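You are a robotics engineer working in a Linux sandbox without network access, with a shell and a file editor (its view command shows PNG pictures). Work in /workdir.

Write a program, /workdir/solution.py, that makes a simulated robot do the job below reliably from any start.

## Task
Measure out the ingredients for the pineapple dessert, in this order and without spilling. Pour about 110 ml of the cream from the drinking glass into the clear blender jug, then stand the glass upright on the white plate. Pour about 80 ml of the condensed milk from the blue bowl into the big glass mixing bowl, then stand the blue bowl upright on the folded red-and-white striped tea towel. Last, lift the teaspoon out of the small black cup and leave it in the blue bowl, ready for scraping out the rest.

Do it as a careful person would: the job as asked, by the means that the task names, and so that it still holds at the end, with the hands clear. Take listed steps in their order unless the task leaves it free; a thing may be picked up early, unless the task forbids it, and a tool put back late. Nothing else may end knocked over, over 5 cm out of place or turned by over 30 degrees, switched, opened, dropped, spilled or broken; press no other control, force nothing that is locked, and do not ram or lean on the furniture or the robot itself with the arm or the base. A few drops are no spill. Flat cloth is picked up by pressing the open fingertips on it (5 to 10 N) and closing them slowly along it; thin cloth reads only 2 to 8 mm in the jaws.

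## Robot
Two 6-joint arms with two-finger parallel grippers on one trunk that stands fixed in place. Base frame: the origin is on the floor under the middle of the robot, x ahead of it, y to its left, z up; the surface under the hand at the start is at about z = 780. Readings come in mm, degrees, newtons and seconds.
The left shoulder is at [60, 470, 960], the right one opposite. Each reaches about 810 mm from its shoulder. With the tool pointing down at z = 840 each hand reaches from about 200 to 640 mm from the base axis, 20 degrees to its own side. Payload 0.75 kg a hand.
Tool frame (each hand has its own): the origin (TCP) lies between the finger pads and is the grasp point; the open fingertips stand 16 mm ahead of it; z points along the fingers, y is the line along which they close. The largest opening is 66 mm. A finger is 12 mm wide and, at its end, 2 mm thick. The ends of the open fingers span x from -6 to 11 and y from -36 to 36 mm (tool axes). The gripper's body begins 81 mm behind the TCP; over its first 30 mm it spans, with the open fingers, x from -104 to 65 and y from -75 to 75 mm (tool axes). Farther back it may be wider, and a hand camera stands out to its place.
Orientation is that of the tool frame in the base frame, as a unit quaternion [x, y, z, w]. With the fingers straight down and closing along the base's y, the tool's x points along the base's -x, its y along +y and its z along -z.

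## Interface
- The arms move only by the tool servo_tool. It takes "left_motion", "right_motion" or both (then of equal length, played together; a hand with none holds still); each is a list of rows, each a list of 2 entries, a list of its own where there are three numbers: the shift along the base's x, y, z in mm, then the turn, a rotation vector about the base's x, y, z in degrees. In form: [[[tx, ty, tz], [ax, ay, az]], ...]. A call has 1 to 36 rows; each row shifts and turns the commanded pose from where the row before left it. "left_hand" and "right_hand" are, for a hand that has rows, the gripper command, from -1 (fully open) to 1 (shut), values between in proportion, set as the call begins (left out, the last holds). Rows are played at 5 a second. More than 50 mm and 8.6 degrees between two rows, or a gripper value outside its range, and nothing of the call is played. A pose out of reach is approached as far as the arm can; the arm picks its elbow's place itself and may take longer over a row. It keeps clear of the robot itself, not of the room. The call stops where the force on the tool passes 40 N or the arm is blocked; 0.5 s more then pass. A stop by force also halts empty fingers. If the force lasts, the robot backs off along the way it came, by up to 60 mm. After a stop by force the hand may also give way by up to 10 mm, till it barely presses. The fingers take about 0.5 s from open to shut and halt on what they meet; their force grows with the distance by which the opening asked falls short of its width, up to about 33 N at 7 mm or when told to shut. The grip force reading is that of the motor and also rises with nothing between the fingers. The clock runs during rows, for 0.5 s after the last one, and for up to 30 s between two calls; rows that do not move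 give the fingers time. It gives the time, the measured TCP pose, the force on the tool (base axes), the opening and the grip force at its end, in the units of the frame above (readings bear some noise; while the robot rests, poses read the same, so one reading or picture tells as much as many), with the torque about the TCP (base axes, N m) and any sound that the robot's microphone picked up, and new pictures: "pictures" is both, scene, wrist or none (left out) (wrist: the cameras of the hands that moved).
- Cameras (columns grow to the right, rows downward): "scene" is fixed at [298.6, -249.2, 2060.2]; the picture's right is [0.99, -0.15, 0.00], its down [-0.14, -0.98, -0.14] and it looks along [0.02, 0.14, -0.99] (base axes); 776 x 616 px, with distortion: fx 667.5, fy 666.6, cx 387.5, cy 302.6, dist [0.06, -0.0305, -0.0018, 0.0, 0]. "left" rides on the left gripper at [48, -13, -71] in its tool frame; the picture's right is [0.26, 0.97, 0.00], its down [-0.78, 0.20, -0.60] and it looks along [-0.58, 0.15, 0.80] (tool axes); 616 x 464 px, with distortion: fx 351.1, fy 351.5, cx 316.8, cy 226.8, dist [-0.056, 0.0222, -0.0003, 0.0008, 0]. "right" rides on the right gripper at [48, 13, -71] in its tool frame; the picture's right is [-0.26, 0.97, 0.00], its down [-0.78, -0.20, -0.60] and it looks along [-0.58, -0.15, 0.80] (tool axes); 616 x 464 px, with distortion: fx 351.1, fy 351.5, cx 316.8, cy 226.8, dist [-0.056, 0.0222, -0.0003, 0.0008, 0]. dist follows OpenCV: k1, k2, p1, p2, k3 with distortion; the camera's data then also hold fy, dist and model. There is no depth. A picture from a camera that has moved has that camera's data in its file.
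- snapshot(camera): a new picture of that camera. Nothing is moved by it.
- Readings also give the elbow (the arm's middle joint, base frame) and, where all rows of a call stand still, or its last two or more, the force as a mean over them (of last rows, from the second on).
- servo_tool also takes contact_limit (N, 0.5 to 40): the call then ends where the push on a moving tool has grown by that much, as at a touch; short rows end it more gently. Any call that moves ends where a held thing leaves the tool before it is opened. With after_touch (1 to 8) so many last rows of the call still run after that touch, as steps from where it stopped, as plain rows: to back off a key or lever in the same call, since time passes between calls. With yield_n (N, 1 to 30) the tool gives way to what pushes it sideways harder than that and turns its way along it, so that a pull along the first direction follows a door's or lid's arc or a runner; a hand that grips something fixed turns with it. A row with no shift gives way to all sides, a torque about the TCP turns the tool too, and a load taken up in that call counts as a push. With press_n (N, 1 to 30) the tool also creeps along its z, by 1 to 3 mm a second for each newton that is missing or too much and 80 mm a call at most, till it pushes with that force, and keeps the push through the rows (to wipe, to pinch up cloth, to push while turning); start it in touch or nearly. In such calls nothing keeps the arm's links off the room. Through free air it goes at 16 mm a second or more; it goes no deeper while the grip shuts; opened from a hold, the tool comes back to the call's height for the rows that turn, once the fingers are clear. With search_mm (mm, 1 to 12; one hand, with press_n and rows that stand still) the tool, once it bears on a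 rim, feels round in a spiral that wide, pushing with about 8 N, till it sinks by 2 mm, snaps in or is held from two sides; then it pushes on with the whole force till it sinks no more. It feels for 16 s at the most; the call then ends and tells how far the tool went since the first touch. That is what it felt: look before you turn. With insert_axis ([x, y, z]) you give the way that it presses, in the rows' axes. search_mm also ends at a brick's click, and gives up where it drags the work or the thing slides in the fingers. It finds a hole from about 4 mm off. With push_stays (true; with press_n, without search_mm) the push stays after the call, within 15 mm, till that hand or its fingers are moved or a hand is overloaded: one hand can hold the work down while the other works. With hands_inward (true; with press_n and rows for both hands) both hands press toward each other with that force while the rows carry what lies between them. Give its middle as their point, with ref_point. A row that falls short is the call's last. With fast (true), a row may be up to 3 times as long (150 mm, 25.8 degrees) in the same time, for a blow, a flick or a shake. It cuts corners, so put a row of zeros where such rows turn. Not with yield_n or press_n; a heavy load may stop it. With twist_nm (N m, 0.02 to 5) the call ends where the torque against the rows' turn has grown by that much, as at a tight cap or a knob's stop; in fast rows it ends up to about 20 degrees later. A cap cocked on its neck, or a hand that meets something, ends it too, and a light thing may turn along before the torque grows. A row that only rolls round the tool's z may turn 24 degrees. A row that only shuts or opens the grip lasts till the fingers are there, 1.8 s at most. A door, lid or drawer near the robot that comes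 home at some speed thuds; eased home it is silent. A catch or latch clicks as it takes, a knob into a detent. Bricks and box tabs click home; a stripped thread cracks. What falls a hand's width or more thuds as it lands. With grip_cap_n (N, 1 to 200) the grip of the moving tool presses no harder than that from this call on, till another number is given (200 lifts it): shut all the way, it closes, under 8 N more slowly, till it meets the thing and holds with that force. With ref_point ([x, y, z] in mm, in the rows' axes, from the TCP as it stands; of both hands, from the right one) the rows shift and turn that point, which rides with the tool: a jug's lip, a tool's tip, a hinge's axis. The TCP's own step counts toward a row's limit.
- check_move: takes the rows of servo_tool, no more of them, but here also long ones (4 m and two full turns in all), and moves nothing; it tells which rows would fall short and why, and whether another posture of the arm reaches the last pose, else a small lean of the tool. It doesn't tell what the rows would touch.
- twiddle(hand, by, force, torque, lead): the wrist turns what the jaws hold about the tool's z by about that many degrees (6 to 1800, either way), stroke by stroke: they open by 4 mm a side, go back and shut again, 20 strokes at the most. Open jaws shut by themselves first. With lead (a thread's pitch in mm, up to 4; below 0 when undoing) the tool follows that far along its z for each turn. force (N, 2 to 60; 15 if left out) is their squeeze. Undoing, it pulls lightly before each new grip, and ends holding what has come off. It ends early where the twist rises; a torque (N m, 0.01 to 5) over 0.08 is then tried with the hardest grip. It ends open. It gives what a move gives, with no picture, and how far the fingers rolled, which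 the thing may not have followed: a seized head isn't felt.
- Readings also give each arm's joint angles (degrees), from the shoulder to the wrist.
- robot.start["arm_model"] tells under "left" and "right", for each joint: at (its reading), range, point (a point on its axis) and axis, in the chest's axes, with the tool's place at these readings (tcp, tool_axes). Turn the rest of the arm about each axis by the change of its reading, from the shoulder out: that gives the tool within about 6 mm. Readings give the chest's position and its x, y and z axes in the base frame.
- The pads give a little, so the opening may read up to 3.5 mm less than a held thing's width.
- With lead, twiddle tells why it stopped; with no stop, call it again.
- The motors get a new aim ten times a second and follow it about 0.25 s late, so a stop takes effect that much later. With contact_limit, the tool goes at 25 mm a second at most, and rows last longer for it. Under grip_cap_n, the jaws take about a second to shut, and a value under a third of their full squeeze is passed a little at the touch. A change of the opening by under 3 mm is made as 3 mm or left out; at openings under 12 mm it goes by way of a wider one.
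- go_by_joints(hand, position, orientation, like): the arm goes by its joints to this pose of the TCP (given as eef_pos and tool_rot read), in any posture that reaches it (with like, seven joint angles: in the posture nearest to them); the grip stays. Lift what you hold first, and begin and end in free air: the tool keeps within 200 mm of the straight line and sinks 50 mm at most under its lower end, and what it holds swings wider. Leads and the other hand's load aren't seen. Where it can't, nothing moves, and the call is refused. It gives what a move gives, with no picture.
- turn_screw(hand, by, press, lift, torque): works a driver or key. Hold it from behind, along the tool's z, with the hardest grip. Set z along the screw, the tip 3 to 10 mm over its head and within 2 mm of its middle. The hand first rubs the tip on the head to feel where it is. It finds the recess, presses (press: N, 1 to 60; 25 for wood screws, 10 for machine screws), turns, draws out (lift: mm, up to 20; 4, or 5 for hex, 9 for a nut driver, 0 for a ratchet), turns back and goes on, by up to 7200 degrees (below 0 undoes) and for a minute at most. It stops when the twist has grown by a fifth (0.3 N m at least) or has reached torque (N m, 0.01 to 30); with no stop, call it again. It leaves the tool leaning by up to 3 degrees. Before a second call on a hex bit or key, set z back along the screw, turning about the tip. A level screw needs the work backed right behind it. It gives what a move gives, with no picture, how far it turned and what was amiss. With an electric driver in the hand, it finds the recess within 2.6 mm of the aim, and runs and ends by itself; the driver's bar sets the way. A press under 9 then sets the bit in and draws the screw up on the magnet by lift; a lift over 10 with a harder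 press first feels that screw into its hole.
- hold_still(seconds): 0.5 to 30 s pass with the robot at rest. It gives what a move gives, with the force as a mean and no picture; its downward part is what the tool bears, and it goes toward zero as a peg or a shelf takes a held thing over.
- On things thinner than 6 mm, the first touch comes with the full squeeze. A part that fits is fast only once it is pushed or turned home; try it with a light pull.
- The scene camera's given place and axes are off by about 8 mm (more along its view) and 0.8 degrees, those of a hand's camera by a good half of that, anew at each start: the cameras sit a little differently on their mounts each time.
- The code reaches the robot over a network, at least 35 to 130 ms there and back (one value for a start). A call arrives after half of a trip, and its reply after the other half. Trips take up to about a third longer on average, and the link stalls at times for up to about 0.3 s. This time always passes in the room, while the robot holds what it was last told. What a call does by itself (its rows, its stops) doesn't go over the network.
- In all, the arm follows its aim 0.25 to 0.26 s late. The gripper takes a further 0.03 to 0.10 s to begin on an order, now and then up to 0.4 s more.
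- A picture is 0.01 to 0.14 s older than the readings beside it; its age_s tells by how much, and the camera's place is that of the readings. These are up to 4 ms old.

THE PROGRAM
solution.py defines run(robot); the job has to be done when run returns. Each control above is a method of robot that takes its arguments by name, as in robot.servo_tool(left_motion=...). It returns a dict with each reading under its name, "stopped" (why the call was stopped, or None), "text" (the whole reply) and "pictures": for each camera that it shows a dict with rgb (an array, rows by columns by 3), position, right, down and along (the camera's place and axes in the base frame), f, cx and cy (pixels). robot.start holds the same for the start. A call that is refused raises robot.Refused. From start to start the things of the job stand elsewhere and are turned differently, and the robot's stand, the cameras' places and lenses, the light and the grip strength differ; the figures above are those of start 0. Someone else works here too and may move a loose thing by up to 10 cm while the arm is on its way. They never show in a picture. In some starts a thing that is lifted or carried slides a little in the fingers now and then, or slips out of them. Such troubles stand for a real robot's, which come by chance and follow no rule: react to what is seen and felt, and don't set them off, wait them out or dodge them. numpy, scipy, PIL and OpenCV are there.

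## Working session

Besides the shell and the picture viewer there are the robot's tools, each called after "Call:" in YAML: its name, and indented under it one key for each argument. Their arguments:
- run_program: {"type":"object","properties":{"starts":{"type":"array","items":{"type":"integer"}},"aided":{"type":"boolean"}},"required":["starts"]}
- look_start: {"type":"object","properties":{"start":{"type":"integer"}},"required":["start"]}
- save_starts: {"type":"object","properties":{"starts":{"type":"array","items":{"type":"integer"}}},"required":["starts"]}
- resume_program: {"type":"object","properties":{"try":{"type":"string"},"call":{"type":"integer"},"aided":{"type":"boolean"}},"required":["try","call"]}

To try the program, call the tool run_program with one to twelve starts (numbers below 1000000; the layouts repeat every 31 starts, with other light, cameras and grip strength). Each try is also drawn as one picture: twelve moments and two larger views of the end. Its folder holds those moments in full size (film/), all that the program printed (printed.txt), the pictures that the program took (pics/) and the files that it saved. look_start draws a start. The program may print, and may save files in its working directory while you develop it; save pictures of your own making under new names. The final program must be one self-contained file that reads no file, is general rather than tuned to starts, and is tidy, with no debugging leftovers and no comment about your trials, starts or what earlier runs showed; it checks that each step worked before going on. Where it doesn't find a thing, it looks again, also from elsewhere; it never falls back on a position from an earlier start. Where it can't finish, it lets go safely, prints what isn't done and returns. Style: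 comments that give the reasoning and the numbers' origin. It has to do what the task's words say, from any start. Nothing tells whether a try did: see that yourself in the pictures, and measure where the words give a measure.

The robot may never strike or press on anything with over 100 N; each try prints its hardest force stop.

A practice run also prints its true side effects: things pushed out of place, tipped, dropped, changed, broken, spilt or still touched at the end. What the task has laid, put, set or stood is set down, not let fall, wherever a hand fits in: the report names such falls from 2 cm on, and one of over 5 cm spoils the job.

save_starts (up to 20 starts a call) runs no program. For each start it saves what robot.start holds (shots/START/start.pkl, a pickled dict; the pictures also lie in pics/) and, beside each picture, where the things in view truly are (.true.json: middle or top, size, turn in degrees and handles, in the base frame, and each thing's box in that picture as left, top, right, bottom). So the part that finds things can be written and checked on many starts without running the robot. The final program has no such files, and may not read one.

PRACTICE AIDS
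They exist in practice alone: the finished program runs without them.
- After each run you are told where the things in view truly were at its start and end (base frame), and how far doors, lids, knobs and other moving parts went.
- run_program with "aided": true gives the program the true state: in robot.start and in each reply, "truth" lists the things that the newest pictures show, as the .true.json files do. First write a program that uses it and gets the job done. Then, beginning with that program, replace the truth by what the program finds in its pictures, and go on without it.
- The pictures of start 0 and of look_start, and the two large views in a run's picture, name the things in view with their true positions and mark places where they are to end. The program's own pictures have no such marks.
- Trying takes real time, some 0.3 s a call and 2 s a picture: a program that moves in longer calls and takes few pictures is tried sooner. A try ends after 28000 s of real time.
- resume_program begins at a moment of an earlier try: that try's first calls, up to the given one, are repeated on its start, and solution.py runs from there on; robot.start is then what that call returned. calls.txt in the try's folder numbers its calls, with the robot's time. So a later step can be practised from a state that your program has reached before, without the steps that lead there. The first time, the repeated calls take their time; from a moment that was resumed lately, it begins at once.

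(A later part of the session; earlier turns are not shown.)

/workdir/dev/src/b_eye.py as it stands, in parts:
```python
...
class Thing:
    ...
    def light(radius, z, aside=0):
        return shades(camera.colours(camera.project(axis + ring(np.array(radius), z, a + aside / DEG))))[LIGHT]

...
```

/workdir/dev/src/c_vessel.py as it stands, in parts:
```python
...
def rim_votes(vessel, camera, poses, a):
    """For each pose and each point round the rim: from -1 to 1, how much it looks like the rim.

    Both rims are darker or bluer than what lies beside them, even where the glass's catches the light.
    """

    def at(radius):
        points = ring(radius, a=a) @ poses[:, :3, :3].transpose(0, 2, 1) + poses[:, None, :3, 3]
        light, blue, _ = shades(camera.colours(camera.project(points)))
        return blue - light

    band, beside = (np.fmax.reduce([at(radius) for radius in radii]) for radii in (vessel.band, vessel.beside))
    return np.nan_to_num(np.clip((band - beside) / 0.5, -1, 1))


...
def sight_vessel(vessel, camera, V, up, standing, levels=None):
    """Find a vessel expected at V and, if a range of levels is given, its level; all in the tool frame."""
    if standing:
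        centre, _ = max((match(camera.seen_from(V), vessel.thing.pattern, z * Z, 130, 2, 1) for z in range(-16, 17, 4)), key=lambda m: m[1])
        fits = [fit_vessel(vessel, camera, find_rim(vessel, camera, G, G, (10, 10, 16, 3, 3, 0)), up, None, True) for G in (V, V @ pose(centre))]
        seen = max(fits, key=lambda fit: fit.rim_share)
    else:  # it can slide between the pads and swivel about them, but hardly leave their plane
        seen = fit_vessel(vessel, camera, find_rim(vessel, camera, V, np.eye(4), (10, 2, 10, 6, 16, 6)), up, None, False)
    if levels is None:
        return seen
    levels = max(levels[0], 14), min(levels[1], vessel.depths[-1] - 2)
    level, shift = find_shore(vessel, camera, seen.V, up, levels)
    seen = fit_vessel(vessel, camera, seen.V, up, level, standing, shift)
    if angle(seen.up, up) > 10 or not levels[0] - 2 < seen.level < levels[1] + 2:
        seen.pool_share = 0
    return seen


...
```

```bash
cd /workdir/dev; cat src/f_portion.py
```

```text
ATTEMPTS = 8


def best_of(options, merit_of, what):
    score, option = max(((merit_of(option), option) for option in options), key=lambda pair: pair[0])
    log("best", what, score, option if np.isscalar(option) else "")
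    if score < 3:
        raise Trouble(f"no free way to {what}")
    return option


class Portion:
    """Pours the measure out of a vessel and stands the vessel in its place.

    Both vessels are wider than the jaws open, so they are pinched by the wall.
    """

    def __init__(self, room, vessel):
        self.room, self.vessel, self.thing = room, vessel, vessel.thing
        self.hand = room.hands[vessel.side]
        self.in_hand = inv(vessel.grip())  # the vessel's pose in the tool frame
        self.level = None  # of the liquid, below the rim
        self.keep = None  # ml that are to stay in the vessel
        self.home = None  # where it was taken from
        self.lead = 0.0  # degrees by which the liquid behaves as if tilted farther than read

    @property
    def short(self):
        """Millilitres still to be poured."""
        return self.vessel.volume(self.level) - self.keep

    @property
    def held_at(self):
        return self.hand.at @ self.in_hand

    def best_yaw(self, poses_at, what, *left_out):
        obstacles = self.room.obstacles(self.thing, *left_out)
        return best_of(self.vessel.yaws, lambda yaw: merit(self.hand.side, poses_at(yaw), obstacles, HALF_OPEN), f"{what} the {self.thing.name}")

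    # -- the standing vessel --

    def view_of(self, V, distance):
        """The tool's pose for a look into the vessel."""
        T = V @ self.vessel.grip()
        if not self.vessel.flare:  # only from straight above is all of a steep wall in view
            T = turn_onto((T @ self.hand.mount)[:3, :3] @ SIGHT, -Z) @ T
        return self.hand.view(T, V[:3, 3], distance)

    def handling(self, V):
        """The poses that the hand takes at a standing vessel."""
        grip = self.vessel.grip
        return [V @ grip(), V @ grip(55), raised(V @ grip(), 150), self.view_of(V, self.vessel.look_from)]

    def facing(self):
        """The standing vessel's pose, spun so that its -x is the best side for the fingers."""
        place = self.room.places[self.thing]
        return upright(place, self.best_yaw(lambda yaw: self.handling(upright(place, yaw)), "grip"))

    def sight_standing(self, V, gauge):
        hand = self.hand
        levels = (self.level - 12, self.level + 45) if self.level else (0, 99)
        seen = sight_vessel(self.vessel, hand.look(), inv(hand.at) @ V, hand.up, True, levels if gauge else None)
        log("standing", seen, self.vessel.volume(seen.level))
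        # From above nearly all of both edges is in view; close up the fingers hide half the rim.
        if seen.rim_share < (0.5 if gauge else 0.2) or gauge and seen.pool_share < 0.35:
            raise Unseen(f"cannot make out the {self.thing.name}")
        if gauge:
            hand.level_by(seen.up)
        self.room.places[self.thing] = apply(hand.at, seen.V[:3, 3])
        return upright(self.room.places[self.thing], yaw_of(V)), seen.level

    def inspect(self):
        """Find the vessel from well above, then read its level from close up."""
        for higher, aside in ((0, 0), (40, 25), (-25, -25)):
            try:
                V = self.facing()
                self.room.travel(self.hand, self.view_of(pose(aside * Y) @ V, 290 + higher))
                V, _ = self.sight_standing(V, True)
                for _ in range(3):
                    self.hand.reach(self.view_of(V, self.vessel.look_from + higher), 30, 6)
                    before, (V, level) = V, self.sight_standing(V, True)
                    if norm(step_between(before, V)[0]) < 15:
                        self.level = level
                        return
            except Unseen:
                self.room.park(self.hand)
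                self.room.spot(self.room.scene(), [self.thing])
        raise Trouble(f"cannot read the level in the {self.thing.name}")

    def locate(self):
        """Inspect the vessel, and learn from it how far the fixed camera is off."""
        room, thing = self.room, self.thing
        for _ in range(4):
            place = room.places[thing]
            self.inspect()
            error, room.places[thing] = (place - room.places[thing]) * [1, 1, 0], place
            if norm(error) < 15:
                return room.correct(error)
            # A large difference may also mean that the vessel has been moved: look once more.
            room.park(self.hand)
            room.survey([thing])
            if norm(room.places[thing] - place) < 6:
                room.correct(error)
        raise Trouble(f"the cameras disagree about the {thing.name}")

    def pick(self):
        hand, vessel, V = self.hand, self.vessel, self.facing()
        self.room.travel(hand, self.view_of(V, vessel.look_from))
        V = hand.close_in(V, vessel.grip, lambda V: self.sight_standing(V, False)[0], self.thing.name)
        self.home, self.in_hand = V[:3, 3], inv(vessel.grip())
        hand.shut_on(self.thing.name, apply(self.in_hand, vessel.outline()))
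        # The vessel settles in the fingers as they take its weight: see how, and right it.
        self.bring(raised(V, 35), 8, 12)
        self.check_hold()
        self.bring(raised(V, 40), 8, 8)

    # -- the held vessel --

    def bring(self, V, pace, within):
        self.hand.reach(V @ inv(self.in_hand), pace, within)

    def check_hold(self, fallen=6):
        """See how the vessel hangs in the fingers now; returns the level, up to `fallen` mm lower."""
        vessel, hand = self.vessel, self.hand
        for attempt in range(3):
            if attempt:  # let the liquid calm down, and look against another background
                self.bring(raised(upright(self.held_at[:3, 3], yaw_of(self.held_at)), 20), 8, 6)
                hand.wait(4)
            seen = sight_vessel(vessel, hand.look(), self.in_hand, hand.up, False, (self.level - 6, self.level + fallen))
            log("held", seen, vessel.volume(seen.level), -apply(inv(seen.V), 16 * Z)[2])
            # The fingers and the picture's border leave about a third of each edge in view.
            if seen.rim_share > 0.18 and seen.pool_share > 0.22:
                self.in_hand = squared(seen.V)
                hand.held = apply(self.in_hand, vessel.outline())
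                return seen.level
        raise Unseen(f"cannot see how the {self.thing.name} hangs")

    def check_overlap(self):
        if -apply(inv(self.in_hand), 16 * Z)[2] < self.vessel.least_overlap:
            raise Trouble(f"the {self.thing.name} has slid too far out of the fingers")

    def carry(self, V):
        self.room.carry(self.hand, V @ inv(self.in_hand), self.room.obstacles(self.thing))

    def uncovering(self, target):
        """The nearest pose of the held vessel that leaves the fixed camera a free view of target."""
        V, place = upright(self.held_at[:3, 3], yaw_of(self.held_at)), self.room.places[target]
        eye, obstacles = np.array(self.room.robot.start["pictures"]["scene"]["position"]), self.room.obstacles(self.thing)

        def merit_of(shift):
            T = pose(shift) @ V @ inv(self.in_hand)
            centres, radii = self.hand.bulk(T)
            scale = (eye[2] - place[2]) / (eye[2] - centres[:, 2])
            free = (norm(eye + (centres - eye) * scale[:, None] - place, axis=1) - radii * scale).min() - target.radius
            return min(merit(self.hand.side, [T], obstacles, 5, self.hand.held), 30, free + 10) - norm(shift) / 30

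        shifts = [r * heading(a) + h * Z for r in (90, 140, 190, 240, 290) for a in range(0, 360, 30) for h in (0, 70)]
        return pose(best_of(shifts, merit_of, f"uncover the {target.name}")) @ V

    def hover(self, target, plan):
        """Carry the vessel to the pose that plan() gives, and make sure that target is still below."""
        room = self.room
        room.spot(room.scene(), [thing for thing in room.places if thing not in (self.thing, GLASS)])
        for _ in range(4):
            place, goal = room.places[target], plan()
            self.carry(goal)
            if room.spot(room.scene(), [target], target.in_view):
                self.carry(self.uncovering(target))
                room.survey([target])
            if norm(room.places[target] - place) < 10:
                self.carry(goal)
                return goal
        raise Trouble(f"the {target.name} does not stay in place")

    # -- pouring --

    def pouring_pose(self, yaw, tilt):
        """The lip just short of the receiver's middle, the vessel's lowest point 32 mm over its rim."""
        vessel = self.vessel
        V = turn(Z, yaw + vessel.lip) @ turn(Y, tilt) @ pose(-vessel.rim * X) @ turn(Z, -vessel.lip)
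        lowest = apply(V, vessel.outline())[:, 2].min()
        return pose(self.room.places[vessel.receiver] - 5 * heading(yaw + vessel.lip) + (32 - lowest) * Z) @ V

    def plan_pouring(self):
        tilts = np.linspace(0, self.vessel.tilt_keeping(self.keep) + 4, 6)
        yaw = self.best_yaw(lambda yaw: [self.pouring_pose(yaw, tilt) @ inv(self.in_hand) for tilt in tilts], "tilt")
        return self.pouring_pose(yaw, 0)

    def tip(self, yaw, tilt):
        """Tilt about the lip, let the liquid run off and right the vessel; returns the tilt read."""
        vessel, hand = self.vessel, self.hand

        def sweep(start, end, pace, lift=0):
            shares = np.r_[0, eased(int(abs(end - start) / pace * np.pi / 2) + 1)]
            hand.trace([raised(self.pouring_pose(yaw, start + (end - start) * s), lift * s) @ inv(self.in_hand) for s in shares], still=1)

        # Briskly while nothing can run yet, then at 5 degrees a second, and the last 2 by feedback.
        dry = min(vessel.tilt_keeping(vessel.volume(self.level)), tilt) - 8
        self.bring(self.pouring_pose(yaw, 0), 8, 4)
        sweep(0, dry, 3)
        self.bring(self.pouring_pose(yaw, dry), 6, 4)
        sweep(dry, tilt - 2, 1)
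        for _ in range(4):
            V = self.held_at
            rest = tilt - angle(V[:3, 2], Z)
            if rest < 0.15:
                break
            lip = pose(apply(V, vessel.rim * heading(vessel.lip)))
            hand.follow([lip @ turn(unit(np.cross(Z, V[:3, 2])), rest * s) @ inv(lip) @ hand.at for s in eased(3)], still=2)
        hand.wait(vessel.run_off)
        reached = angle(self.held_at[:3, 2], Z)
        sweep(tilt, 0, 3, lift=15)
        self.bring(self.pouring_pose(yaw, 0), 8, 4)
        return reached

    def pour(self):
        """Pour in stages, since too much cannot be taken back; each stage calibrates the next."""
        vessel = self.vessel
        self.check_overlap()
        yaw = yaw_of(self.hover(vessel.receiver, self.plan_pouring))
        self.check_hold()
        for reserve in (3.5, 0.5, 0.3, 0, 0):  # degrees; a degree is 4 to 10 ml
            if self.short < 4.5:
                break
            self.check_overlap()
            before = self.short
            reached = self.tip(yaw, vessel.tilt_keeping(self.keep) - reserve - self.lead)
            self.hand.wait(28)  # the film on the wall looks like the pool until it has run down
            self.level = self.check_hold(fallen=45)
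            lead = vessel.tilt_keeping(vessel.volume(self.level)) - reached if before - self.short > 3 else self.lead - 2
            self.lead = np.clip(lead, -9, 9)
            log("stage", reached, "poured", before - self.short, "short", self.short, "lead", self.lead)

    # -- setting down --

    def plan_standing(self, place, *stand):
        """The vessel's pose 60 mm over where it is to stand with its rim at place."""

        def poses_at(yaw):
            V = upright(place, yaw)
            return [raised(V, height) @ inv(self.in_hand) for height in (0, 60)] + self.handling(V)

        return raised(upright(place, self.best_yaw(poses_at, "set down", *stand)), 60)

    def set_down(self, above):
        """From the pose `above` down until the vessel stands; then let go and rise along the wall."""
        hand, grip = self.hand, self.vessel.grip
        with suppress(Unseen):
            self.check_hold(fallen=45)
        self.bring(raised(above, -40), 8, 3)
        hand.lower_until_borne(55)
        self.room.places[self.thing] = self.held_at[:3, 3]
        hand.release()
        hand.reach(hand.at @ inv(grip()) @ grip(60), 10, 12)

    def stand(self):
        vessel = self.vessel

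        def plan():
            return self.plan_standing(np.r_[self.room.places[vessel.stand][:2], vessel.stand_z + vessel.height], vessel.stand)

        self.set_down(self.hover(vessel.stand, plan))

    def let_go(self, dropped):
        """After any trouble: put the vessel back if it is still held, and clear the hand; True if it fell."""
        try:
            if self.hand.held is not None:
                above = self.plan_standing(self.home, self.vessel.stand)
                self.carry(above)
                self.set_down(above)
        except Dropped:
            dropped = True
        if dropped:  # it has landed somewhere below; the cameras tell where
            self.room.places[self.thing] = np.r_[self.held_at[:2, 3], self.thing.top]
        self.room.withdraw(self.hand)
        self.room.spot(self.room.scene(), [self.thing])
        return dropped

    def on_stand(self):
        room, stand = self.room, self.vessel.stand
        room.park(self.hand)
        camera = room.scene()
        camera.hide([camera.project(room.places[self.thing] + self.vessel.outline())])
        room.spot(camera, [stand], 0.3)
        return norm((room.places[self.thing] - room.places[stand])[:2]) < 35

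    def take_stock(self, dropped):
        """Read the level of the standing vessel; the first reading sets how much is to stay in it."""
        vessel = self.vessel
        if self.keep is None:
            self.room.survey([self.thing, vessel.receiver, vessel.stand])
            self.locate()
            self.keep = vessel.volume(self.level) - vessel.millilitres
        else:
            short = self.short
            self.inspect()
            log("RESULT", self.thing.name, vessel.millilitres - short, vessel.millilitres - self.short)
            if dropped:  # what has splashed out in a fall is not in the receiver
                self.keep -= max(short - self.short, 0)

    def run(self):
        vessel, dropped = self.vessel, False
        for _ in range(ATTEMPTS):
            try:
                self.take_stock(dropped)
                dropped = False
                if self.short < 0.12 * vessel.millilitres and self.on_stand():
                    print(f"Poured {vessel.millilitres - self.short:.0f} ml from the {self.thing.name}.")
                    return
                self.pick()
                if self.short > 4.5:
                    self.pour()
                self.stand()
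            except Trouble as trouble:
                print(f"Trying again: {trouble}.")
                dropped = self.let_go(isinstance(trouble, Dropped)) or dropped
        raise Trouble(f"too many attempts with the {self.thing.name}")
```

```bash
cd /workdir/dev; cat src/g_spoon.py src/y_run.py src/z_dbg.py
```

```text
class Teaspoon:
    """Lifts the teaspoon out of the cup and leaves it in the blue bowl."""

    def __init__(self, room, bowl):
        self.room, self.bowl, self.hand = room, bowl, bowl.hand

    def obstacles(self):
        """As the room's, but the cup without the space kept for the spoon."""
        return self.room.obstacles(CUP) + [(*self.room.places[CUP][:2], *CUP.solids[0])]

    def find(self, fell_at):
        """The spoon's pose: leaning in the cup or, after a fall, perhaps lying on the table."""
        self.room.survey([CUP])
        self.room.spot(self.room.scene(), [PAN, MIXING_BOWL, JUG])
        cup = self.room.places[CUP]
        for camera in self.room.views():
            # In the cup its head lies 16 mm beyond the middle and 51 mm below the rim.
            score, S = find_spoon(camera, [spoon_pose(cup - 16 * heading(b) - 51 * Z, b, 38) for b in range(0, 360, 4)], 12, 2)
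            if score < 0.6 and fell_at is not None:
                score, S = find_spoon(camera, [spoon_pose(fell_at - 70 * heading(b), b, -4) for b in range(0, 360, 6)], 200, 3)
            log("find", score, S[:3, 3], -S[:3, 2] * DEG)
            if score >= 0.6:
                return S
        raise Unseen("cannot find the teaspoon")

    def sight(self, S, reach=20):
        camera = self.hand.look().seen_from(inv(self.hand.at))
        end = pose(S[:3, 3])
        score, S = find_spoon(camera, [end @ turn(Z, b) @ inv(end) @ S for b in range(-12, 13, 4)], reach, 1.5)
        if score < 0.55:
            raise Unseen("cannot make out the teaspoon")
        S = fit_spoon(camera, S)
        log("spoon", score, S[:3, 3], -S[:3, 2] * DEG)
        return S

    def pick(self, S):
        """Pinch the handle by its edges and draw the spoon out; returns its pose in the tool frame."""
        hand, lying = self.hand, S[2, 3] < TABLE + 30
        if lying:  # from above, the fingertips 8 mm short of the table
            grips = [pose(30 * Z) @ turn(Y, -pitch) @ turn(Z, flip) @ pose(-22 * Z) for pitch in range(60, 121, 15) for flip in (0, 180)]
        else:  # steeper than the handle to clear the mixing bowl, and rolled about it where reach is short
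            grips = [pose((-3, 0, 16)) @ turn(Z, roll) @ turn(Y, -pitch) for pitch in range(20, 41, 5) for roll in range(-30, 31, 10)]
        out = 80 * Z - 30 * S[:3, 2] * [1, 1, 0]  # up and a little back, so that the head leaves the cup's far wall

        def view(G):
            return hand.view(S @ G @ turn(Y, 15), apply(S, 20 * Z), 200)

        def merit_of(G):
            poses = [view(G), S @ G @ pose(-55 * Z), S @ G, pose(out) @ S @ G]
            return merit(hand.side, poses, self.obstacles(), HALF_OPEN) - 12 * abs(G[0, 1]) - 10 * abs(G[0, 2])

        G = best_of(grips, merit_of, "grip the teaspoon")
        log("grip", rotvec(G))
        self.room.travel(hand, view(G))
        S = hand.close_in(self.sight(S, 60), lambda back: G @ pose(-back * Z), self.sight, "teaspoon")
        if lying:
            hand.lower_until_borne(25)
        in_hand = inv(hand.at) @ S
        hand.shut_on("teaspoon", apply(in_hand, SPOON))
        hand.reach(pose(out) @ hand.at, 10, 10)
        return in_hand

    def sight_bowl(self):
        """Note where the bowl stands now, and return the picture in the bowl's frame."""
        hand, camera = self.hand, self.hand.look()
        seen = sight_vessel(MILK, camera, inv(hand.at) @ pose(self.room.places[BOWL]), hand.up, True)
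        log("standing", seen, apply(hand.at, seen.V[:3, 3]))
        if seen.rim_share < 0.25:
            raise Unseen("cannot make out the blue bowl")
        self.room.places[BOWL] = apply(hand.at, seen.V[:3, 3])
        return camera.seen_from(seen.V)

    def lay(self, in_hand):
        """Lay the head on the bowl's floor and the handle on its rim."""
        hand, room = self.hand, self.room

        def laid(bearing, slope):
            # 3 mm over the floor and 13 mm beyond its middle; at 28 degrees the handle just clears the rim.
            return spoon_pose(room.places[BOWL] - 13 * heading(bearing) - 51 * Z, bearing, slope) @ inv(in_hand)

        def merit_of(option):
            T = laid(*option)
            turning = np.abs(joints(hand.side, T) - joints(hand.side, hand.at)).max()
            return merit(hand.side, [raised(T, 75), T, T @ pose(-50 * Z)], room.obstacles(BOWL, TOWEL), 50) - (option[1] - 28) - max(turning - 90, 0) / 2

        for _ in range(3):
            place, option = room.places[BOWL], best_of(product(range(0, 360, 10), (28, 32, 36)), merit_of, "lay down the teaspoon")
            log("lay", option)
            room.carry(hand, raised(laid(*option), 75), self.obstacles())
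            self.sight_bowl()
            if norm(room.places[BOWL] - place) < 25:
                break
        for height in (40, 12):
            hand.reach(raised(laid(*option), height), 10, 4)
            with suppress(Unseen):  # close up, only the near half of the rim is in the picture
                self.sight_bowl()
        hand.reach(laid(*option), 6, 4)
        hand.release()
        hand.play([], opening=50, still=2)
        hand.reach(raised(hand.at @ pose(-50 * Z), 25), 10, 15)

    def in_bowl(self):
        self.room.travel(self.hand, self.bowl.view_of(self.bowl.facing(), MILK.look_from))
        return crosses_rim(self.sight_bowl())

    def run(self):
        hand, fell_at = self.hand, None
        for _ in range(ATTEMPTS):
            try:
                if hand.held is None:
                    if fell_at is not None and self.in_bowl():
                        return self.room.park(hand)
                    self.room.park(hand)
                    in_hand = self.pick(self.find(fell_at))
                self.lay(in_hand)
            except Trouble as trouble:
                print(f"Trying again: {trouble}.")
                if isinstance(trouble, Dropped):
                    fell_at = np.r_[hand.at[:2, 3], TABLE]
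                if hand.held is None:
                    self.room.withdraw(hand)
                else:
                    hand.reach(raised(hand.at, 40), 10, 15)
                    self.room.spot(self.room.scene(), [BOWL], BOWL.in_view)
            else:
                fell_at = np.r_[hand.at[:2, 3], TABLE]
        raise Trouble("too many attempts with the teaspoon")


def run(robot):
    room = Room(robot)
    cream, milk = Portion(room, CREAM), Portion(room, MILK)
    steps = [
        ("pouring the cream into the jug and standing the glass on the plate", cream),
        ("pouring the condensed milk into the mixing bowl and standing the blue bowl on the towel", milk),
        ("leaving the teaspoon in the blue bowl", Teaspoon(room, milk)),
    ]
    try:
        for hand in room.hands.values():
            room.park(hand)
        room.survey(THINGS)
        room.spot(room.scene(), [PAN])
        while steps:
            steps[0][1].run()
            steps.pop(0)
        print("Done.")
    except (Trouble, robot.Refused) as trouble:
        print(f"Stopped: {trouble}.")
        for hand in room.hands.values():
            with suppress(Trouble):
                if hand.held is not None:
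                    hand.lower_until_borne(350)
            with suppress(Trouble):
                room.withdraw(hand)
        for description, _ in steps:
            print(f"Not done: {description}.")


# ---------------- development hooks ----------------
import pickle as _pickle, traceback as _tb, sys as _sys
np.set_printoptions(precision=1, suppress=True, linewidth=220)
_LOG = []; _NOTES = []
def _fmt(a):
    if isinstance(a, (float, np.floating)): return '%.2f' % a
    if isinstance(a, Sighting): return 'p %s ax %s lev %.2f up %s share %.2f %.2f' % (a.V[:3, 3], a.V[:3, 2] * DEG, a.level, a.up * DEG, a.rim_share, a.pool_share)
    if isinstance(a, (list, tuple)): return '[' + ' '.join(map(_fmt, a)) + ']'
    return str(a)
def log(*a):
    print('#%d' % len(_LOG), *map(_fmt, a)); _NOTES.append((len(_LOG), a[0], [x.__dict__ if isinstance(x, Sighting) else x for x in a[1:]]))
class _Proxy:
    def __init__(s, robot): s._r = robot; s.start = robot.start; s.Refused = robot.Refused; s._keep('start', {}, robot.start)
    def _keep(s, name, kw, r):
        f = _sys._getframe(2); where = []
        while f and f.f_code.co_name not in ('run', '<module>'): where.append(f.f_code.co_name); f = f.f_back
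        e = {k: v for k, v in r.items() if k != 'pictures'}
        e['pictures'] = {c: dict(p, rgb=cv2.imencode('.png', p['rgb'])[1]) for c, p in (r.get('pictures') or {}).items()}
        _LOG.append(dict(call=name, kw=kw, reply=e, where='<'.join(where)))
        if r.get('stopped'): print('#%d STOPPED' % len(_LOG), r['stopped'])
        for l in r.get('text', '').split('\n'):
            if 'sound' in l or 'reach' in l: print('#%d' % len(_LOG), l[:200])
    def __getattr__(s, name):
        def call(**kw):
            r = getattr(s._r, name)(**kw); s._keep(name, kw, r); return r
        return call
_run = run
def run(robot):
    try: _run(_Proxy(robot))
    except Exception: _tb.print_exc(file=_sys.stdout)
    _pickle.dump((_LOG, _NOTES), open('log.pkl', 'wb'))
```

```bash
cd /workdir/dev; cat util.py reg.py rv.py; ls /workdir /workdir/runs 2>/dev/null | head -80; grep -n "17_3" reg.txt | head -60
```

```text
import glob,pickle,json,sys,time
exec(''.join(open(f).read() for f in sorted(glob.glob('/workdir/dev/src/[a-y]_*.py'))))
np.set_printoptions(precision=1,suppress=True,linewidth=220)
def log(*a): pass
def rundir(k): return sorted(glob.glob(f'/workdir/runs/{k}*' if '_' not in k else f'/workdir/runs/{k}'))[0]
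def unpic(p): return dict(p,rgb=cv2.imdecode(p['rgb'],1))
class Shot: pass
def shots(k):
    LOG,NOTES=pickle.load(open(rundir(k)+'/log.pkl','rb')); st=LOG[0]['reply']
    M={s:fit_mount(s,Camera(unpic(st['pictures'][s])),st[s+'_width']) for s in('left','right')}; out=[]; last=st
    for i,e in enumerate(LOG):
        r=e['reply']
        if 'time_s' in r: last=r
        for c,p in r['pictures'].items():
            s=Shot(); s.i=i+1; s.side=c; s.where=e['where']; s.pic=p; s.t=last['time_s']; s.last=last; s.truth={t['name']:t for t in r.get('truth',[])}
            s.notes=[n[1:] for n in NOTES if n[0]==i+1]
            if c!='scene':
                s.T=pose(last[c+'_eef_pos'],Rotation.from_quat(last[c+'_tool_rot']).as_matrix()); s.width=last[c+'_width']; s.M=M[c]
            out.append(s)
    return out
def camof(s,hide=True):
    c=Camera(unpic(s.pic))
    if s.side=='scene': return c
    c=c.placed(s.M)
    if hide: c.hide(finger_outlines(c,s.width))
    return c
def draw(cam,curves=(),sc=1,text=''):
    im=cv2.resize(np.nan_to_num(cam.rgb,nan=60).astype(np.uint8),None,fx=sc,fy=sc,interpolation=cv2.INTER_CUBIC)
    cols=[(255,0,0),(0,255,0),(255,0,255),(255,255,0),(0,0,255)]
    for i,c in enumerate(curves):
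        uv=cam.project(c) if c.shape[-1]==3 else c
        for u,v in uv:
            if np.isfinite(u) and abs(u)<5000 and abs(v)<5000: cv2.circle(im,(int(round((u+.5)*sc-.5)),int(round((v+.5)*sc-.5))),1,cols[i%5],-1)
    cv2.putText(im,text,(5,im.shape[0]-10),0,.7,(255,255,0),2)
    return im
def sheet(f,ims,n,sc=1):
    h,w=ims[0].shape[:2]
    ims=[cv2.resize(i,(int(w*sc),int(h*sc)),interpolation=cv2.INTER_AREA if sc<1 else cv2.INTER_CUBIC) for i in ims]
    while len(ims)%n: ims.append(ims[0]*0)
    cv2.imwrite(f,np.vstack([np.hstack(ims[i:i+n]) for i in range(0,len(ims),n)])[...,::-1],[cv2.IMWRITE_JPEG_QUALITY,92])
def overlay(s,v,d,hide=False,sc=1):
    c=camof(s,hide).seen_from(d['V']); u=d['up']@d['V'][:3,:3]
    return draw(c,[ring(v.rim,0,AROUND[::2])]+([v.shore(d['level'],-u[:2]/u[2],AROUND[::2])] if d['level'] else []),sc,'#%d %.1f'%(s.i,d['level']))
# regression of the vessel estimator on recorded pictures
from util import *
import util, multiprocessing as mp
NAME={'right':'drinking glass','left':'blue bowl'}
def cases(k):
    out=[]
    for s in shots(k):
        for n in s.notes:
            if n[0] in('standing','held') and isinstance(n[1][0],dict): out.append((k,s,n[0],n[1][0]))
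    return out
def work(k):
    rng=np.random.default_rng(1); res=[]; lean={'left':np.eye(4),'right':np.eye(4)}; inh={}
    for k,s,kind,d in cases(k):
        v=CREAM if s.side=='right' else MILK; t=s.truth.get(NAME[s.side]); t0=time.time(); up=(s.T@lean[s.side])[2,:3]
        if kind=='standing':
            if t: c=np.array(t['centre'])+[0,0,v.height/2]; V=inv(s.T@lean[s.side])@pose(c+rng.uniform(-5,5,3))
            else: V=d['V']
            gauge=s.width>60 and 'sight_bowl' not in s.where
            r=sight_vessel(v,camof(s),V,up,True,(0,99) if gauge else None); inh[s.side]=inv(v.grip())
            if gauge and r.pool_share>.4 and r.rim_share>.5: lean[s.side]=turn_onto(r.up,s.T[2,:3])
        else:
            r=sight_vessel(v,camof(s),inh.get(s.side,inv(v.grip())),up,False,(0,99))
            if r.rim_share>.18 and r.pool_share>.22: inh[s.side]=squared(r.V)
        err=apply(s.T,r.V[:3,3])-np.array(t['centre'])-[0,0,v.height/2] if t else np.zeros(3)
        res.append(dict(k=k,i=s.i,side=s.side,kind=kind,r=r.__dict__,err=err,dup=(r.up-up)*DEG,lean=rotvec(lean[s.side]),rng=norm(r.V[:3,3]-s.M[:3,3]),t=time.time()-t0,w=s.width))
    return res
if __name__=='__main__':
    with mp.Pool(2) as p: R=sum(p.map(work,sys.argv[1:],1),[])
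    pickle.dump(R,open('reg.pkl','wb'))
    for e in R:
        r=e['r']; v=CREAM if e['side']=='right' else MILK
        print(e['k'][2:].replace('start',''),e['i'],e['side'][0],e['kind'][:4],'%3.0f'%e['rng'],'err',e['err'].round(),'sh %.2f %.2f'%(r['rim_share'],r['pool_share']),('lev %.1f'%r['level']+' dup %s'%e['dup']) if r['level'] else '',('p %s ax %s'%(r['V'][:3,3],r['V'][:3,2]*DEG)) if e['kind']=='held' else '')
    print('time',np.mean([e['t'] for e in R]))
from util import *
R=pickle.load(open('reg.pkl','rb')); ims=[]; C={}
for a in sys.argv[3:]:
    k,i=a.split(':'); C[k]=C.get(k) or {s.i:s for s in shots(k)}; s=C[k][int(i)]; e=[e for e in R if e['k']==k and e['i']==int(i)][0]
    im=overlay(s,CREAM if s.side=='right' else MILK,e['r'],True,1.5)
    if e['kind']=='held': im=im[:520,404:] if s.side=='right' else im[:520,:520]
    im=im.copy(); cv2.putText(im,a,(5,im.shape[0]-10),0,.6,(255,255,0),2); ims.append(im)
sheet('s.jpg',ims,int(sys.argv[1]),float(sys.argv[2]))
/workdir:
dev
pics
runs
shots
solution.py
start0

/workdir/runs:
003_start1
004_start1
005_start1
006_start1
007_start1
008_start1
009_start1
009_start2
010_start3
011_start3
012_start3
013_start3
014_start3
014_start4
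015_start3
016_start1
016_start3
016_start8
017_start0
017_start1
017_start12
017_start16
017_start3
017_start7
```

```bash
cd /workdir/dev; head -3 reg.txt; grep -E "^7_3 " reg.txt | cut -c1-170; python3 rv.py 3 1 017_start3:152 017_start3:156 017_start3:159
```

```text
7_0 10 r stan 299 err [-1. 10. -8.] sh 0.93 0.99 lev 35.2 dup [-2.4  0.2 -0.8] 
7_0 16 r stan 342 err [ -1.  10. -11.] sh 0.84 1.00 lev 34.7 dup [-0.4  0.3 -0.1] 
7_0 22 r stan 273 err [-2.  9. -6.] sh 0.88 0.85 lev 35.1 dup [ 0.4 -0.2  0.1] 
7_3 9 r stan 284 err [-1. 13.  3.] sh 0.97 1.00 lev 36.4 dup [-4.5  1.3 -1.3] 
7_3 11 r stan 167 err [7. 2. 8.] sh 0.99 1.00 lev 37.9 dup [0.9 0.2 0.5] 
7_3 14 r stan 171 err [4. 4. 7.] sh 1.00 0.98 lev 38.1 dup [-0.4 -0.3 -0.2] 
7_3 18 r stan 129 err [ 4. -7.  5.] sh 0.67 0.00  
7_3 20 r stan 112 err [ 6. -9.  5.] sh 0.70 0.00  
7_3 22 r stan  81 err [  8. -10.   4.] sh 0.57 0.00  
7_3 26 r held  79 err [  6. -11.   5.] sh 0.41 0.39 lev 38.9 dup [-0.2  0.3 -0.1] p [ 5.4 34.  -9.7] ax [ 32.4  -1.  -47.2]
7_3 32 r held  79 err [-3. -5.  3.] sh 0.35 0.46 lev 38.8 dup [0.  0.9 0. ] p [ 5.3 34.4 -9.6] ax [ 32.2   0.2 -47.4]
7_3 44 r held  79 err [ -5. -10.   3.] sh 0.33 0.45 lev 53.9 dup [0.1 0.3 0.1] p [ 5.7 34.1 -9.7] ax [ 31.3  -1.3 -48. ]
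7_3 57 r held  79 err [-3. -8.  3.] sh 0.33 0.51 lev 69.0 dup [0.1 0.2 0.1] p [ 6.4 34.5 -8.6] ax [ 28.1  -2.2 -49.9]
7_3 63 r held  84 err [ 8. -7. -1.] sh 0.18 0.33 lev 13.9 dup [1.3 0.4 0.8] p [ 3.9 34.3 -4.5] ax [  9.7   7.3 -56. ]
7_3 77 r stan 287 err [ 7. 13.  4.] sh 0.97 0.91 lev 66.8 dup [ 0.6 -1.8  0.1] 
7_3 80 r stan 173 err [6. 6. 5.] sh 0.94 0.70 lev 69.1 dup [0.  0.2 0. ] 
7_3 86 l stan 281 err [-8. -7. -0.] sh 0.80 0.88 lev 22.5 dup [-0.2  0.2 -0. ] 
7_3 88 l stan 234 err [-6. -6. -0.] sh 0.85 0.93 lev 22.5 dup [-0.  0. -0.] 
7_3 91 l stan 163 err [-8. -3. -2.] sh 0.47 0.00  
7_3 95 l stan 140 err [-8. -3. -2.] sh 0.42 0.00  
7_3 98 l stan 116 err [-7. -2. -3.] sh 0.29 0.00  
7_3 102 l held 117 err [-6. -4. -3.] sh 0.23 0.41 lev 23.0 dup [ 0.7 -0.6  0.2] p [-4.1 59.8 10.1] ax [ 31.1  19.1 -44.1]
7_3 108 l held 117 err [-5. -4. -1.] sh 0.32 0.40 lev 23.1 dup [ 0.5 -0.7  0. ] p [-4.1 59.7  9.5] ax [ 31.2  19.5 -43.9]
7_3 119 l held 117 err [-6. -4. -2.] sh 0.31 0.41 lev 26.4 dup [ 0.7 -0.3  0.4] p [-4.1 59.7 10.1] ax [ 31.   19.1 -44.2]
7_3 129 l held 117 err [-6. -4. -2.] sh 0.30 0.42 lev 30.2 dup [0.8 0.1 0.6] p [-3.8 59.7 10.2] ax [ 30.9  18.9 -44.4]
7_3 139 l held 117 err [-5. -4. -2.] sh 0.28 0.39 lev 31.3 dup [0.9 0.3 0.7] p [-3.5 59.8 10.2] ax [ 30.9  18.6 -44.5]
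7_3 152 l held 126 err [ -6.  -7. -11.] sh 0.07 0.47 lev 28.6 dup [1.4 0.5 1.2] p [-2.8 61.1 23. ] ax [ 27.8  14.6 -48. ]
7_3 156 l held 126 err [ -5.  -6. -11.] sh 0.07 0.47 lev 28.6 dup [1.5 0.5 1.3] p [-2.7 61.  22.9] ax [ 27.8  14.6 -48. ]
7_3 159 l held 127 err [ -4.  -8. -11.] sh 0.09 0.47 lev 28.3 dup [1.6 0.4 1.3] p [-3.1 61.2 23.6] ax [ 27.7  14.1 -48.1]
7_3 182 l stan 284 err [-11.  -5.  -1.] sh 0.76 0.72 lev 30.8 dup [0.1 0.5 0.2] 
7_3 185 l stan 232 err [-9. -4. -1.] sh 0.84 0.93 lev 30.9 dup [ 0.1 -0.   0.1] 
```

View /workdir/dev/s.jpg

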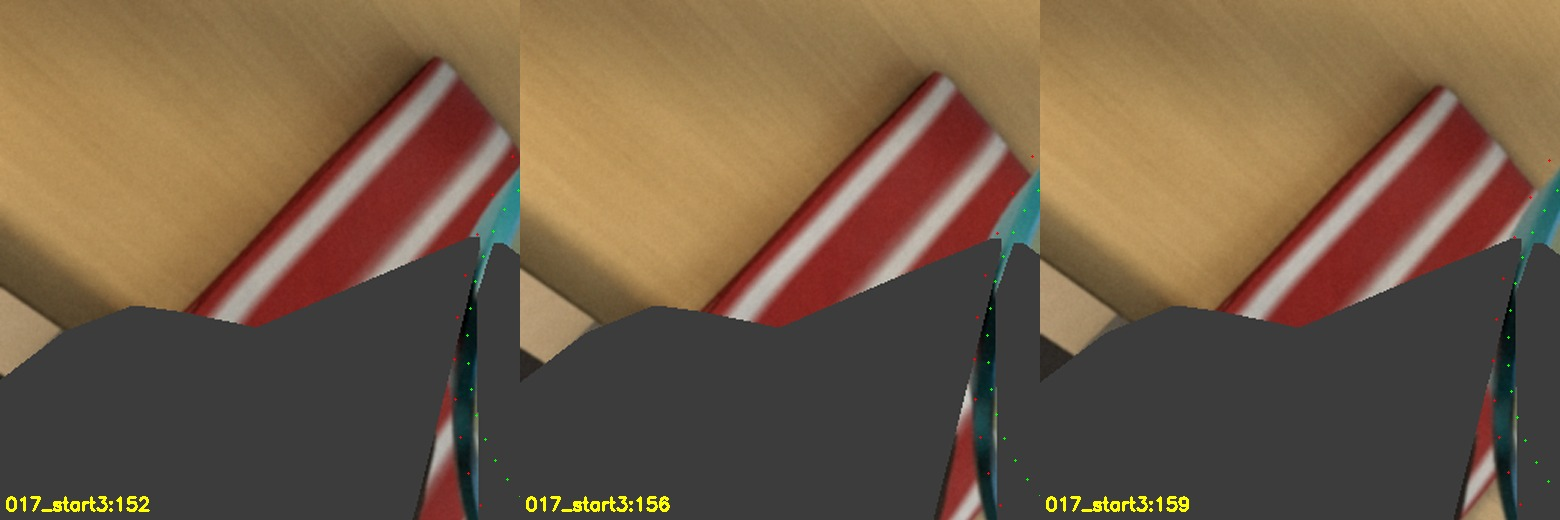

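```bash
cd /workdir/dev; sed -i "s/im=im\[:520,404:\] if s.side=='right' else im\[:520,:520\]/im=im[:520,404:]/" rv.py; python3 rv.py 3 1 017_start3:139 017_start3:152 017_start3:159
```

```text
(no output)
```

View /workdir/dev/s.jpg

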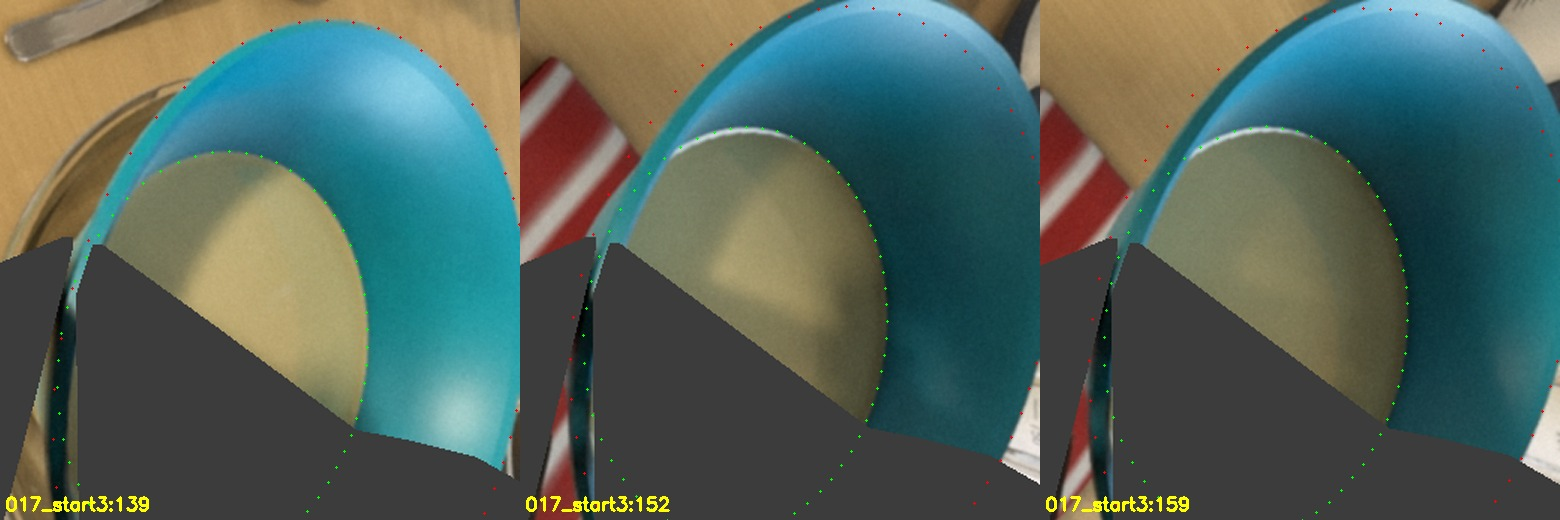

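```bash
cd /workdir/dev; python3 - <<'E'
import re
p='src/c_vessel.py'; s=open(p).read()
s=s.replace("        return blue - light\n","        return blue - light * vessel.clear\n")
s=s.replace("""    Both rims are darker or bluer than what lies beside them, even where the glass's catches the light.
""","""    The bowl's is bluer than anything round it. The glass's is darker than what lies beside it or,
    where it catches the light, bluer.
""")
s=s.replace("(10, 2, 10, 6, 16, 6)","(10, 2, 10, 6, 22, 6)")
open(p,'w').write(s)
E
cp reg.txt reg_old.txt; R=$(cut -d' ' -f1 reg.txt | sort -u | grep _ ); echo $R; time OMP_NUM_THREADS=1 python3 reg.py 017_start0 017_start1 017_start3 017_start7 017_start12 017_start16 016_start1 016_start3 016_start8 014_start3 014_start4 015_start3 > reg.txt; grep -E " l " reg.txt | cut -c1-170
```

```text
2_3 3_3 4_3 4_4 7_0 7_1 7_12 7_16 7_3 7_7multiprocessing.pool.RemoteTraceback: 
"""
Traceback (most recent call last):
  File "/workdir/dev/reg.py", line 13, in work
    for k,s,kind,d in cases(k):
                      ~~~~~^^^
  File "/workdir/dev/reg.py", line 7, in cases
    for s in shots(k):
             ~~~~~^^^
  File "/workdir/dev/util.py", line 9, in shots
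    LOG,NOTES=pickle.load(open(rundir(k)+'/log.pkl','rb')); st=LOG[0]['reply']
                          ~~~~^^^^^^^^^^^^^^^^^^^^^^^^^^^
FileNotFoundError: [Errno 2] No such file or directory: '/workdir/runs/015_start3/log.pkl'
"""

The above exception was the direct cause of the following exception:

Traceback (most recent call last):
  File "/workdir/dev/reg.py", line 28, in <module>
    with mp.Pool(2) as p: R=sum(p.map(work,sys.argv[1:],1),[])
                                ~~~~~^^^^^^^^^^^^^^^^^^^^^
FileNotFoundError: [Errno 2] No such file or directory: '/workdir/runs/015_start3/log.pkl'

real	1m52.194s
user	3m18.860s
sys	0m3.245s
```

```bash
cd /workdir/dev; ls ../runs/*/log.pkl | tr '\n' ' '; time OMP_NUM_THREADS=1 python3 reg.py 017_start0 017_start1 017_start3 017_start7 017_start12 017_start16 012_start3 013_start3 014_start3 014_start4 > reg.txt; grep -E " l " reg.txt | cut -c1-170
```

```text
../runs/005_start1/log.pkl ../runs/006_start1/log.pkl ../runs/007_start1/log.pkl ../runs/008_start1/log.pkl ../runs/009_start1/log.pkl ../runs/009_start2/log.pkl ../runs/010_start3/log.pkl ../runs/011_start3/log.pkl ../runs/012_start3/log.pkl ../runs/013_start3/log.pkl ../runs/014_start3/log.pkl ../runs/014_start4/log.pkl ../runs/016_start1/log.pkl ../runs/016_start3/log.pkl ../runs/016_start8/log.pkl ../runs/017_start0/log.pkl ../runs/017_start1/log.pkl ../runs/017_start12/log.pkl ../runs/017_start16/log.pkl ../runs/017_start3/log.pkl ../runs/017_start7/log.pkl 7_0 285 l stan 285 err [-1. 11.  1.] sh 0.76 0.81 lev 22.5 dup [-0.6  0.7 -0.1] 
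7_0 288 l stan 228 err [ 0. 10.  1.] sh 0.83 0.91 lev 22.6 dup [ 0.2 -0.1  0.1] 
7_0 293 l stan 174 err [ 3. 10.  0.] sh 0.42 0.00  
7_0 296 l stan 149 err [4. 9. 0.] sh 0.44 0.00  
7_0 299 l stan 124 err [ 4.  9. -0.] sh 0.42 0.00  
7_0 303 l held 127 err [ 4.  7. -1.] sh 0.38 0.38 lev 22.6 dup [ 0.3 -0.5 -0. ] p [-4.7 59.3 11.4] ax [ 29.6  20.5 -44.6]
7_0 311 l held 126 err [ 1.  8. -0.] sh 0.38 0.38 lev 23.0 dup [ 0.1 -0.5 -0.1] p [-4.7 59.2 10.7] ax [ 29.7  20.9 -44.3]
7_0 321 l held 127 err [ 2.  8. -1.] sh 0.39 0.38 lev 25.5 dup [ 0.4 -0.3  0.1] p [-4.  59.4 11.1] ax [ 29.6  20.2 -44.7]
7_0 332 l held 127 err [ 1.  8. -2.] sh 0.33 0.38 lev 28.5 dup [0.6 0.1 0.4] p [-2.5 59.6 11.9] ax [ 28.6  19.3 -45.7]
7_0 344 l held 127 err [ 2.  7. -2.] sh 0.31 0.38 lev 32.1 dup [0.5 0.8 0.7] p [-1.5 59.5 12.8] ax [ 27.3  19.3 -46.5]
7_0 357 l held 127 err [ 7.  9. -1.] sh 0.30 0.39 lev 32.2 dup [0.4 0.5 0.5] p [-1.5 59.6 13.4] ax [ 26.9  19.3 -46.7]
7_0 376 l stan 275 err [ 4. 13.  2.] sh 0.77 0.82 lev 32.2 dup [-0.1  0.5  0.2] 
7_0 379 l stan 231 err [ 4. 12.  2.] sh 0.83 1.00 lev 32.1 dup [ 0.1 -0.1 -0. ] 
7_0 505 l stan 229 err [ 4. 12.  2.] sh 0.84 0.00  
7_0 532 l stan 231 err [ 4. 12.  1.] sh 0.84 0.00  
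7_0 559 l stan 231 err [ 4. 11.  2.] sh 0.84 0.00  
7_3 86 l stan 281 err [-8. -7. -0.] sh 0.80 0.88 lev 22.5 dup [-0.2  0.2 -0. ] 
7_3 88 l stan 234 err [-6. -6. -0.] sh 0.85 0.93 lev 22.5 dup [-0.1  0.  -0. ] 
7_3 91 l stan 163 err [-8. -3. -2.] sh 0.47 0.00  
7_3 95 l stan 140 err [-8. -3. -2.] sh 0.44 0.00  
7_3 98 l stan 116 err [-7. -2. -3.] sh 0.35 0.00  
7_3 102 l held 117 err [-6. -4. -3.] sh 0.32 0.41 lev 23.1 dup [ 0.6 -0.6  0.2] p [-4.1 59.8 10.1] ax [ 31.1  19.2 -44.1]
7_3 108 l held 117 err [-5. -4. -1.] sh 0.32 0.41 lev 23.1 dup [ 0.5 -0.7  0. ] p [-4.1 59.7  9.4] ax [ 31.2  19.5 -43.9]
7_3 119 l held 117 err [-6. -4. -2.] sh 0.31 0.40 lev 26.4 dup [ 0.7 -0.3  0.4] p [-4.1 59.7 10.1] ax [ 31.   19.1 -44.2]
7_3 129 l held 117 err [-6. -4. -2.] sh 0.30 0.40 lev 30.2 dup [0.8 0.2 0.6] p [-3.8 59.7 10.1] ax [ 31.   19.  -44.3]
7_3 139 l held 117 err [-6. -4. -2.] sh 0.28 0.38 lev 31.3 dup [0.9 0.3 0.7] p [-3.5 59.8 10.2] ax [ 30.9  18.6 -44.5]
7_3 152 l held 120 err [-8. -4. -5.] sh 0.14 0.45 lev 31.1 dup [1.1 0.4 1. ] p [-0.4 59.9 17. ] ax [ 25.7  18.1 -47.9]
7_3 156 l held 120 err [-7. -4. -5.] sh 0.13 0.45 lev 31.0 dup [1.2 0.4 1. ] p [-0.4 59.8 17.1] ax [ 25.7  18.  -47.9]
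7_3 159 l held 121 err [-7. -5. -5.] sh 0.14 0.46 lev 30.9 dup [1.2 0.4 1. ] p [-0.6 59.9 17.4] ax [ 25.6  17.8 -48.1]
7_3 182 l stan 284 err [-11.  -5.  -1.] sh 0.76 0.72 lev 30.8 dup [0.1 0.5 0.2] 
7_3 185 l stan 232 err [-9. -4. -1.] sh 0.84 0.93 lev 30.9 dup [ 0.1 -0.   0.1] 
4_4 85 l stan 259 err [-8.  1. -5.] sh 0.86 0.94 lev 22.6 dup [0.  1.5 0.7] 
4_4 87 l stan 167 err [-7.  5. -6.] sh 0.48 0.00  
4_4 90 l stan 149 err [-6.  5. -6.] sh 0.45 0.00  
4_4 93 l stan 125 err [-5.  5. -6.] sh 0.42 0.00  
4_4 95 l held 126 err [-2.  6. -7.] sh 0.41 0.30 lev 22.7 dup [ 0.7 -0.8  0.1] p [-3.4 60.   9.8] ax [ 31.4  18.3 -44.3]
4_4 98 l held 126 err [-1.  4. -6.] sh 0.41 0.30 lev 22.6 dup [ 1.1 -0.5  0.6] p [-3.9 59.7  9.9] ax [ 30.7  19.1 -44.4]
4_4 100 l held 127 err [-2.  4. -7.] sh 0.40 0.33 lev 22.3 dup [ 1.  -0.4  0.6] p [-4.  59.7 10.6] ax [ 30.7  18.9 -44.5]
4_4 106 l held 127 err [-4.  1. -7.] sh 0.40 0.32 lev 22.3 dup [ 1.2 -0.4  0.6] p [-4.1 59.6 10.3] ax [ 30.7  19.2 -44.4]
4_4 109 l held 126 err [-5.  0. -7.] sh 0.40 0.39 lev 22.9 dup [ 1.1 -0.9  0.4] p [-4.1 59.6  9.9] ax [ 30.7  19.4 -44.3]
4_4 116 l held 123 err [ 5. -9. -6.] sh 0.32 0.23 lev 32.3 dup [ 1.2 -0.8  0.9] p [-3.8 58.9  6.2] ax [ 31.1  20.4 -43.6]
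4_4 120 l held 128 err [-7. -0. -7.] sh 0.39 0.40 lev 26.4 dup [ 1.  -0.1  0.6] p [-3.9 59.5 12.5] ax [ 28.2  19.5 -45.9]
4_4 127 l held 125 err [  7. -10.  -7.] sh 0.32 0.16 lev 37.3 dup [ 0.8 -0.5  0.6] p [-3.4 59.   9.2] ax [ 28.7  20.4 -45.2]
4_4 131 l held 128 err [-5.  1. -6.] sh 0.40 0.40 lev 29.8 dup [ 1.1 -0.3  0.5] p [-3.8 59.5 12.5] ax [ 28.1  19.4 -46. ]
4_4 137 l held 128 err [  9. -10. -11.] sh 0.33 0.17 lev 37.7 dup [1.  0.  0.6] p [-3.8 59.4 12.3] ax [ 28.   19.2 -46.1]
4_4 141 l held 129 err [-6. -1. -6.] sh 0.39 0.39 lev 31.4 dup [0.9 0.2 0.7] p [-3.4 59.5 14.3] ax [ 25.9  19.5 -47.2]
4_4 147 l held 127 err [  9. -11.  -8.] sh 0.33 0.13 lev 41.4 dup [ 1.  -0.2  0.6] p [-3.2 59.1 12. ] ax [ 26.2  20.  -46.9]
4_4 151 l held 129 err [-6. -0. -6.] sh 0.39 0.38 lev 33.1 dup [1.1 0.1 0.6] p [-3.3 59.5 14.1] ax [ 25.9  19.5 -47.3]
4_4 156 l held 128 err [-4.  5. -6.] sh 0.39 0.38 lev 33.2 dup [0.6 0.6 0.6] p [-3.3 59.4 13.7] ax [ 25.8  19.8 -47.2]
4_4 158 l held 129 err [-4.  6. -5.] sh 0.39 0.38 lev 33.2 dup [0.6 0.5 0.5] p [-3.3 59.5 14. ] ax [ 25.8  19.7 -47.2]
4_4 176 l stan 260 err [-11.   6.  -6.] sh 0.82 0.99 lev 33.0 dup [0.2 0.6 0.4] 
4_4 178 l stan 260 err [-11.   6.  -5.] sh 0.87 0.97 lev 32.9 dup [0.1 0.1 0.1] 
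4_4 181 l stan 254 err [-11.   5.  -6.] sh 0.84 1.00 lev 32.9 dup [ 0.  -0.1 -0. ] 
4_4 184 l stan 331 err [-13.   4.  -5.] sh 0.79 0.87 lev 32.9 dup [-0.3  0.1 -0.2] 
4_4 187 l stan 242 err [-11.   7.  -5.] sh 0.84 1.00 lev 33.0 dup [ 0.1 -0.1  0. ] 
4_4 190 l stan 220 err [-9.  6. -6.] sh 0.72 0.99 lev 33.1 dup [0.1 0.2 0.2] 
real	2m24.213s
user	4m2.012s
sys	0m2.662s
```

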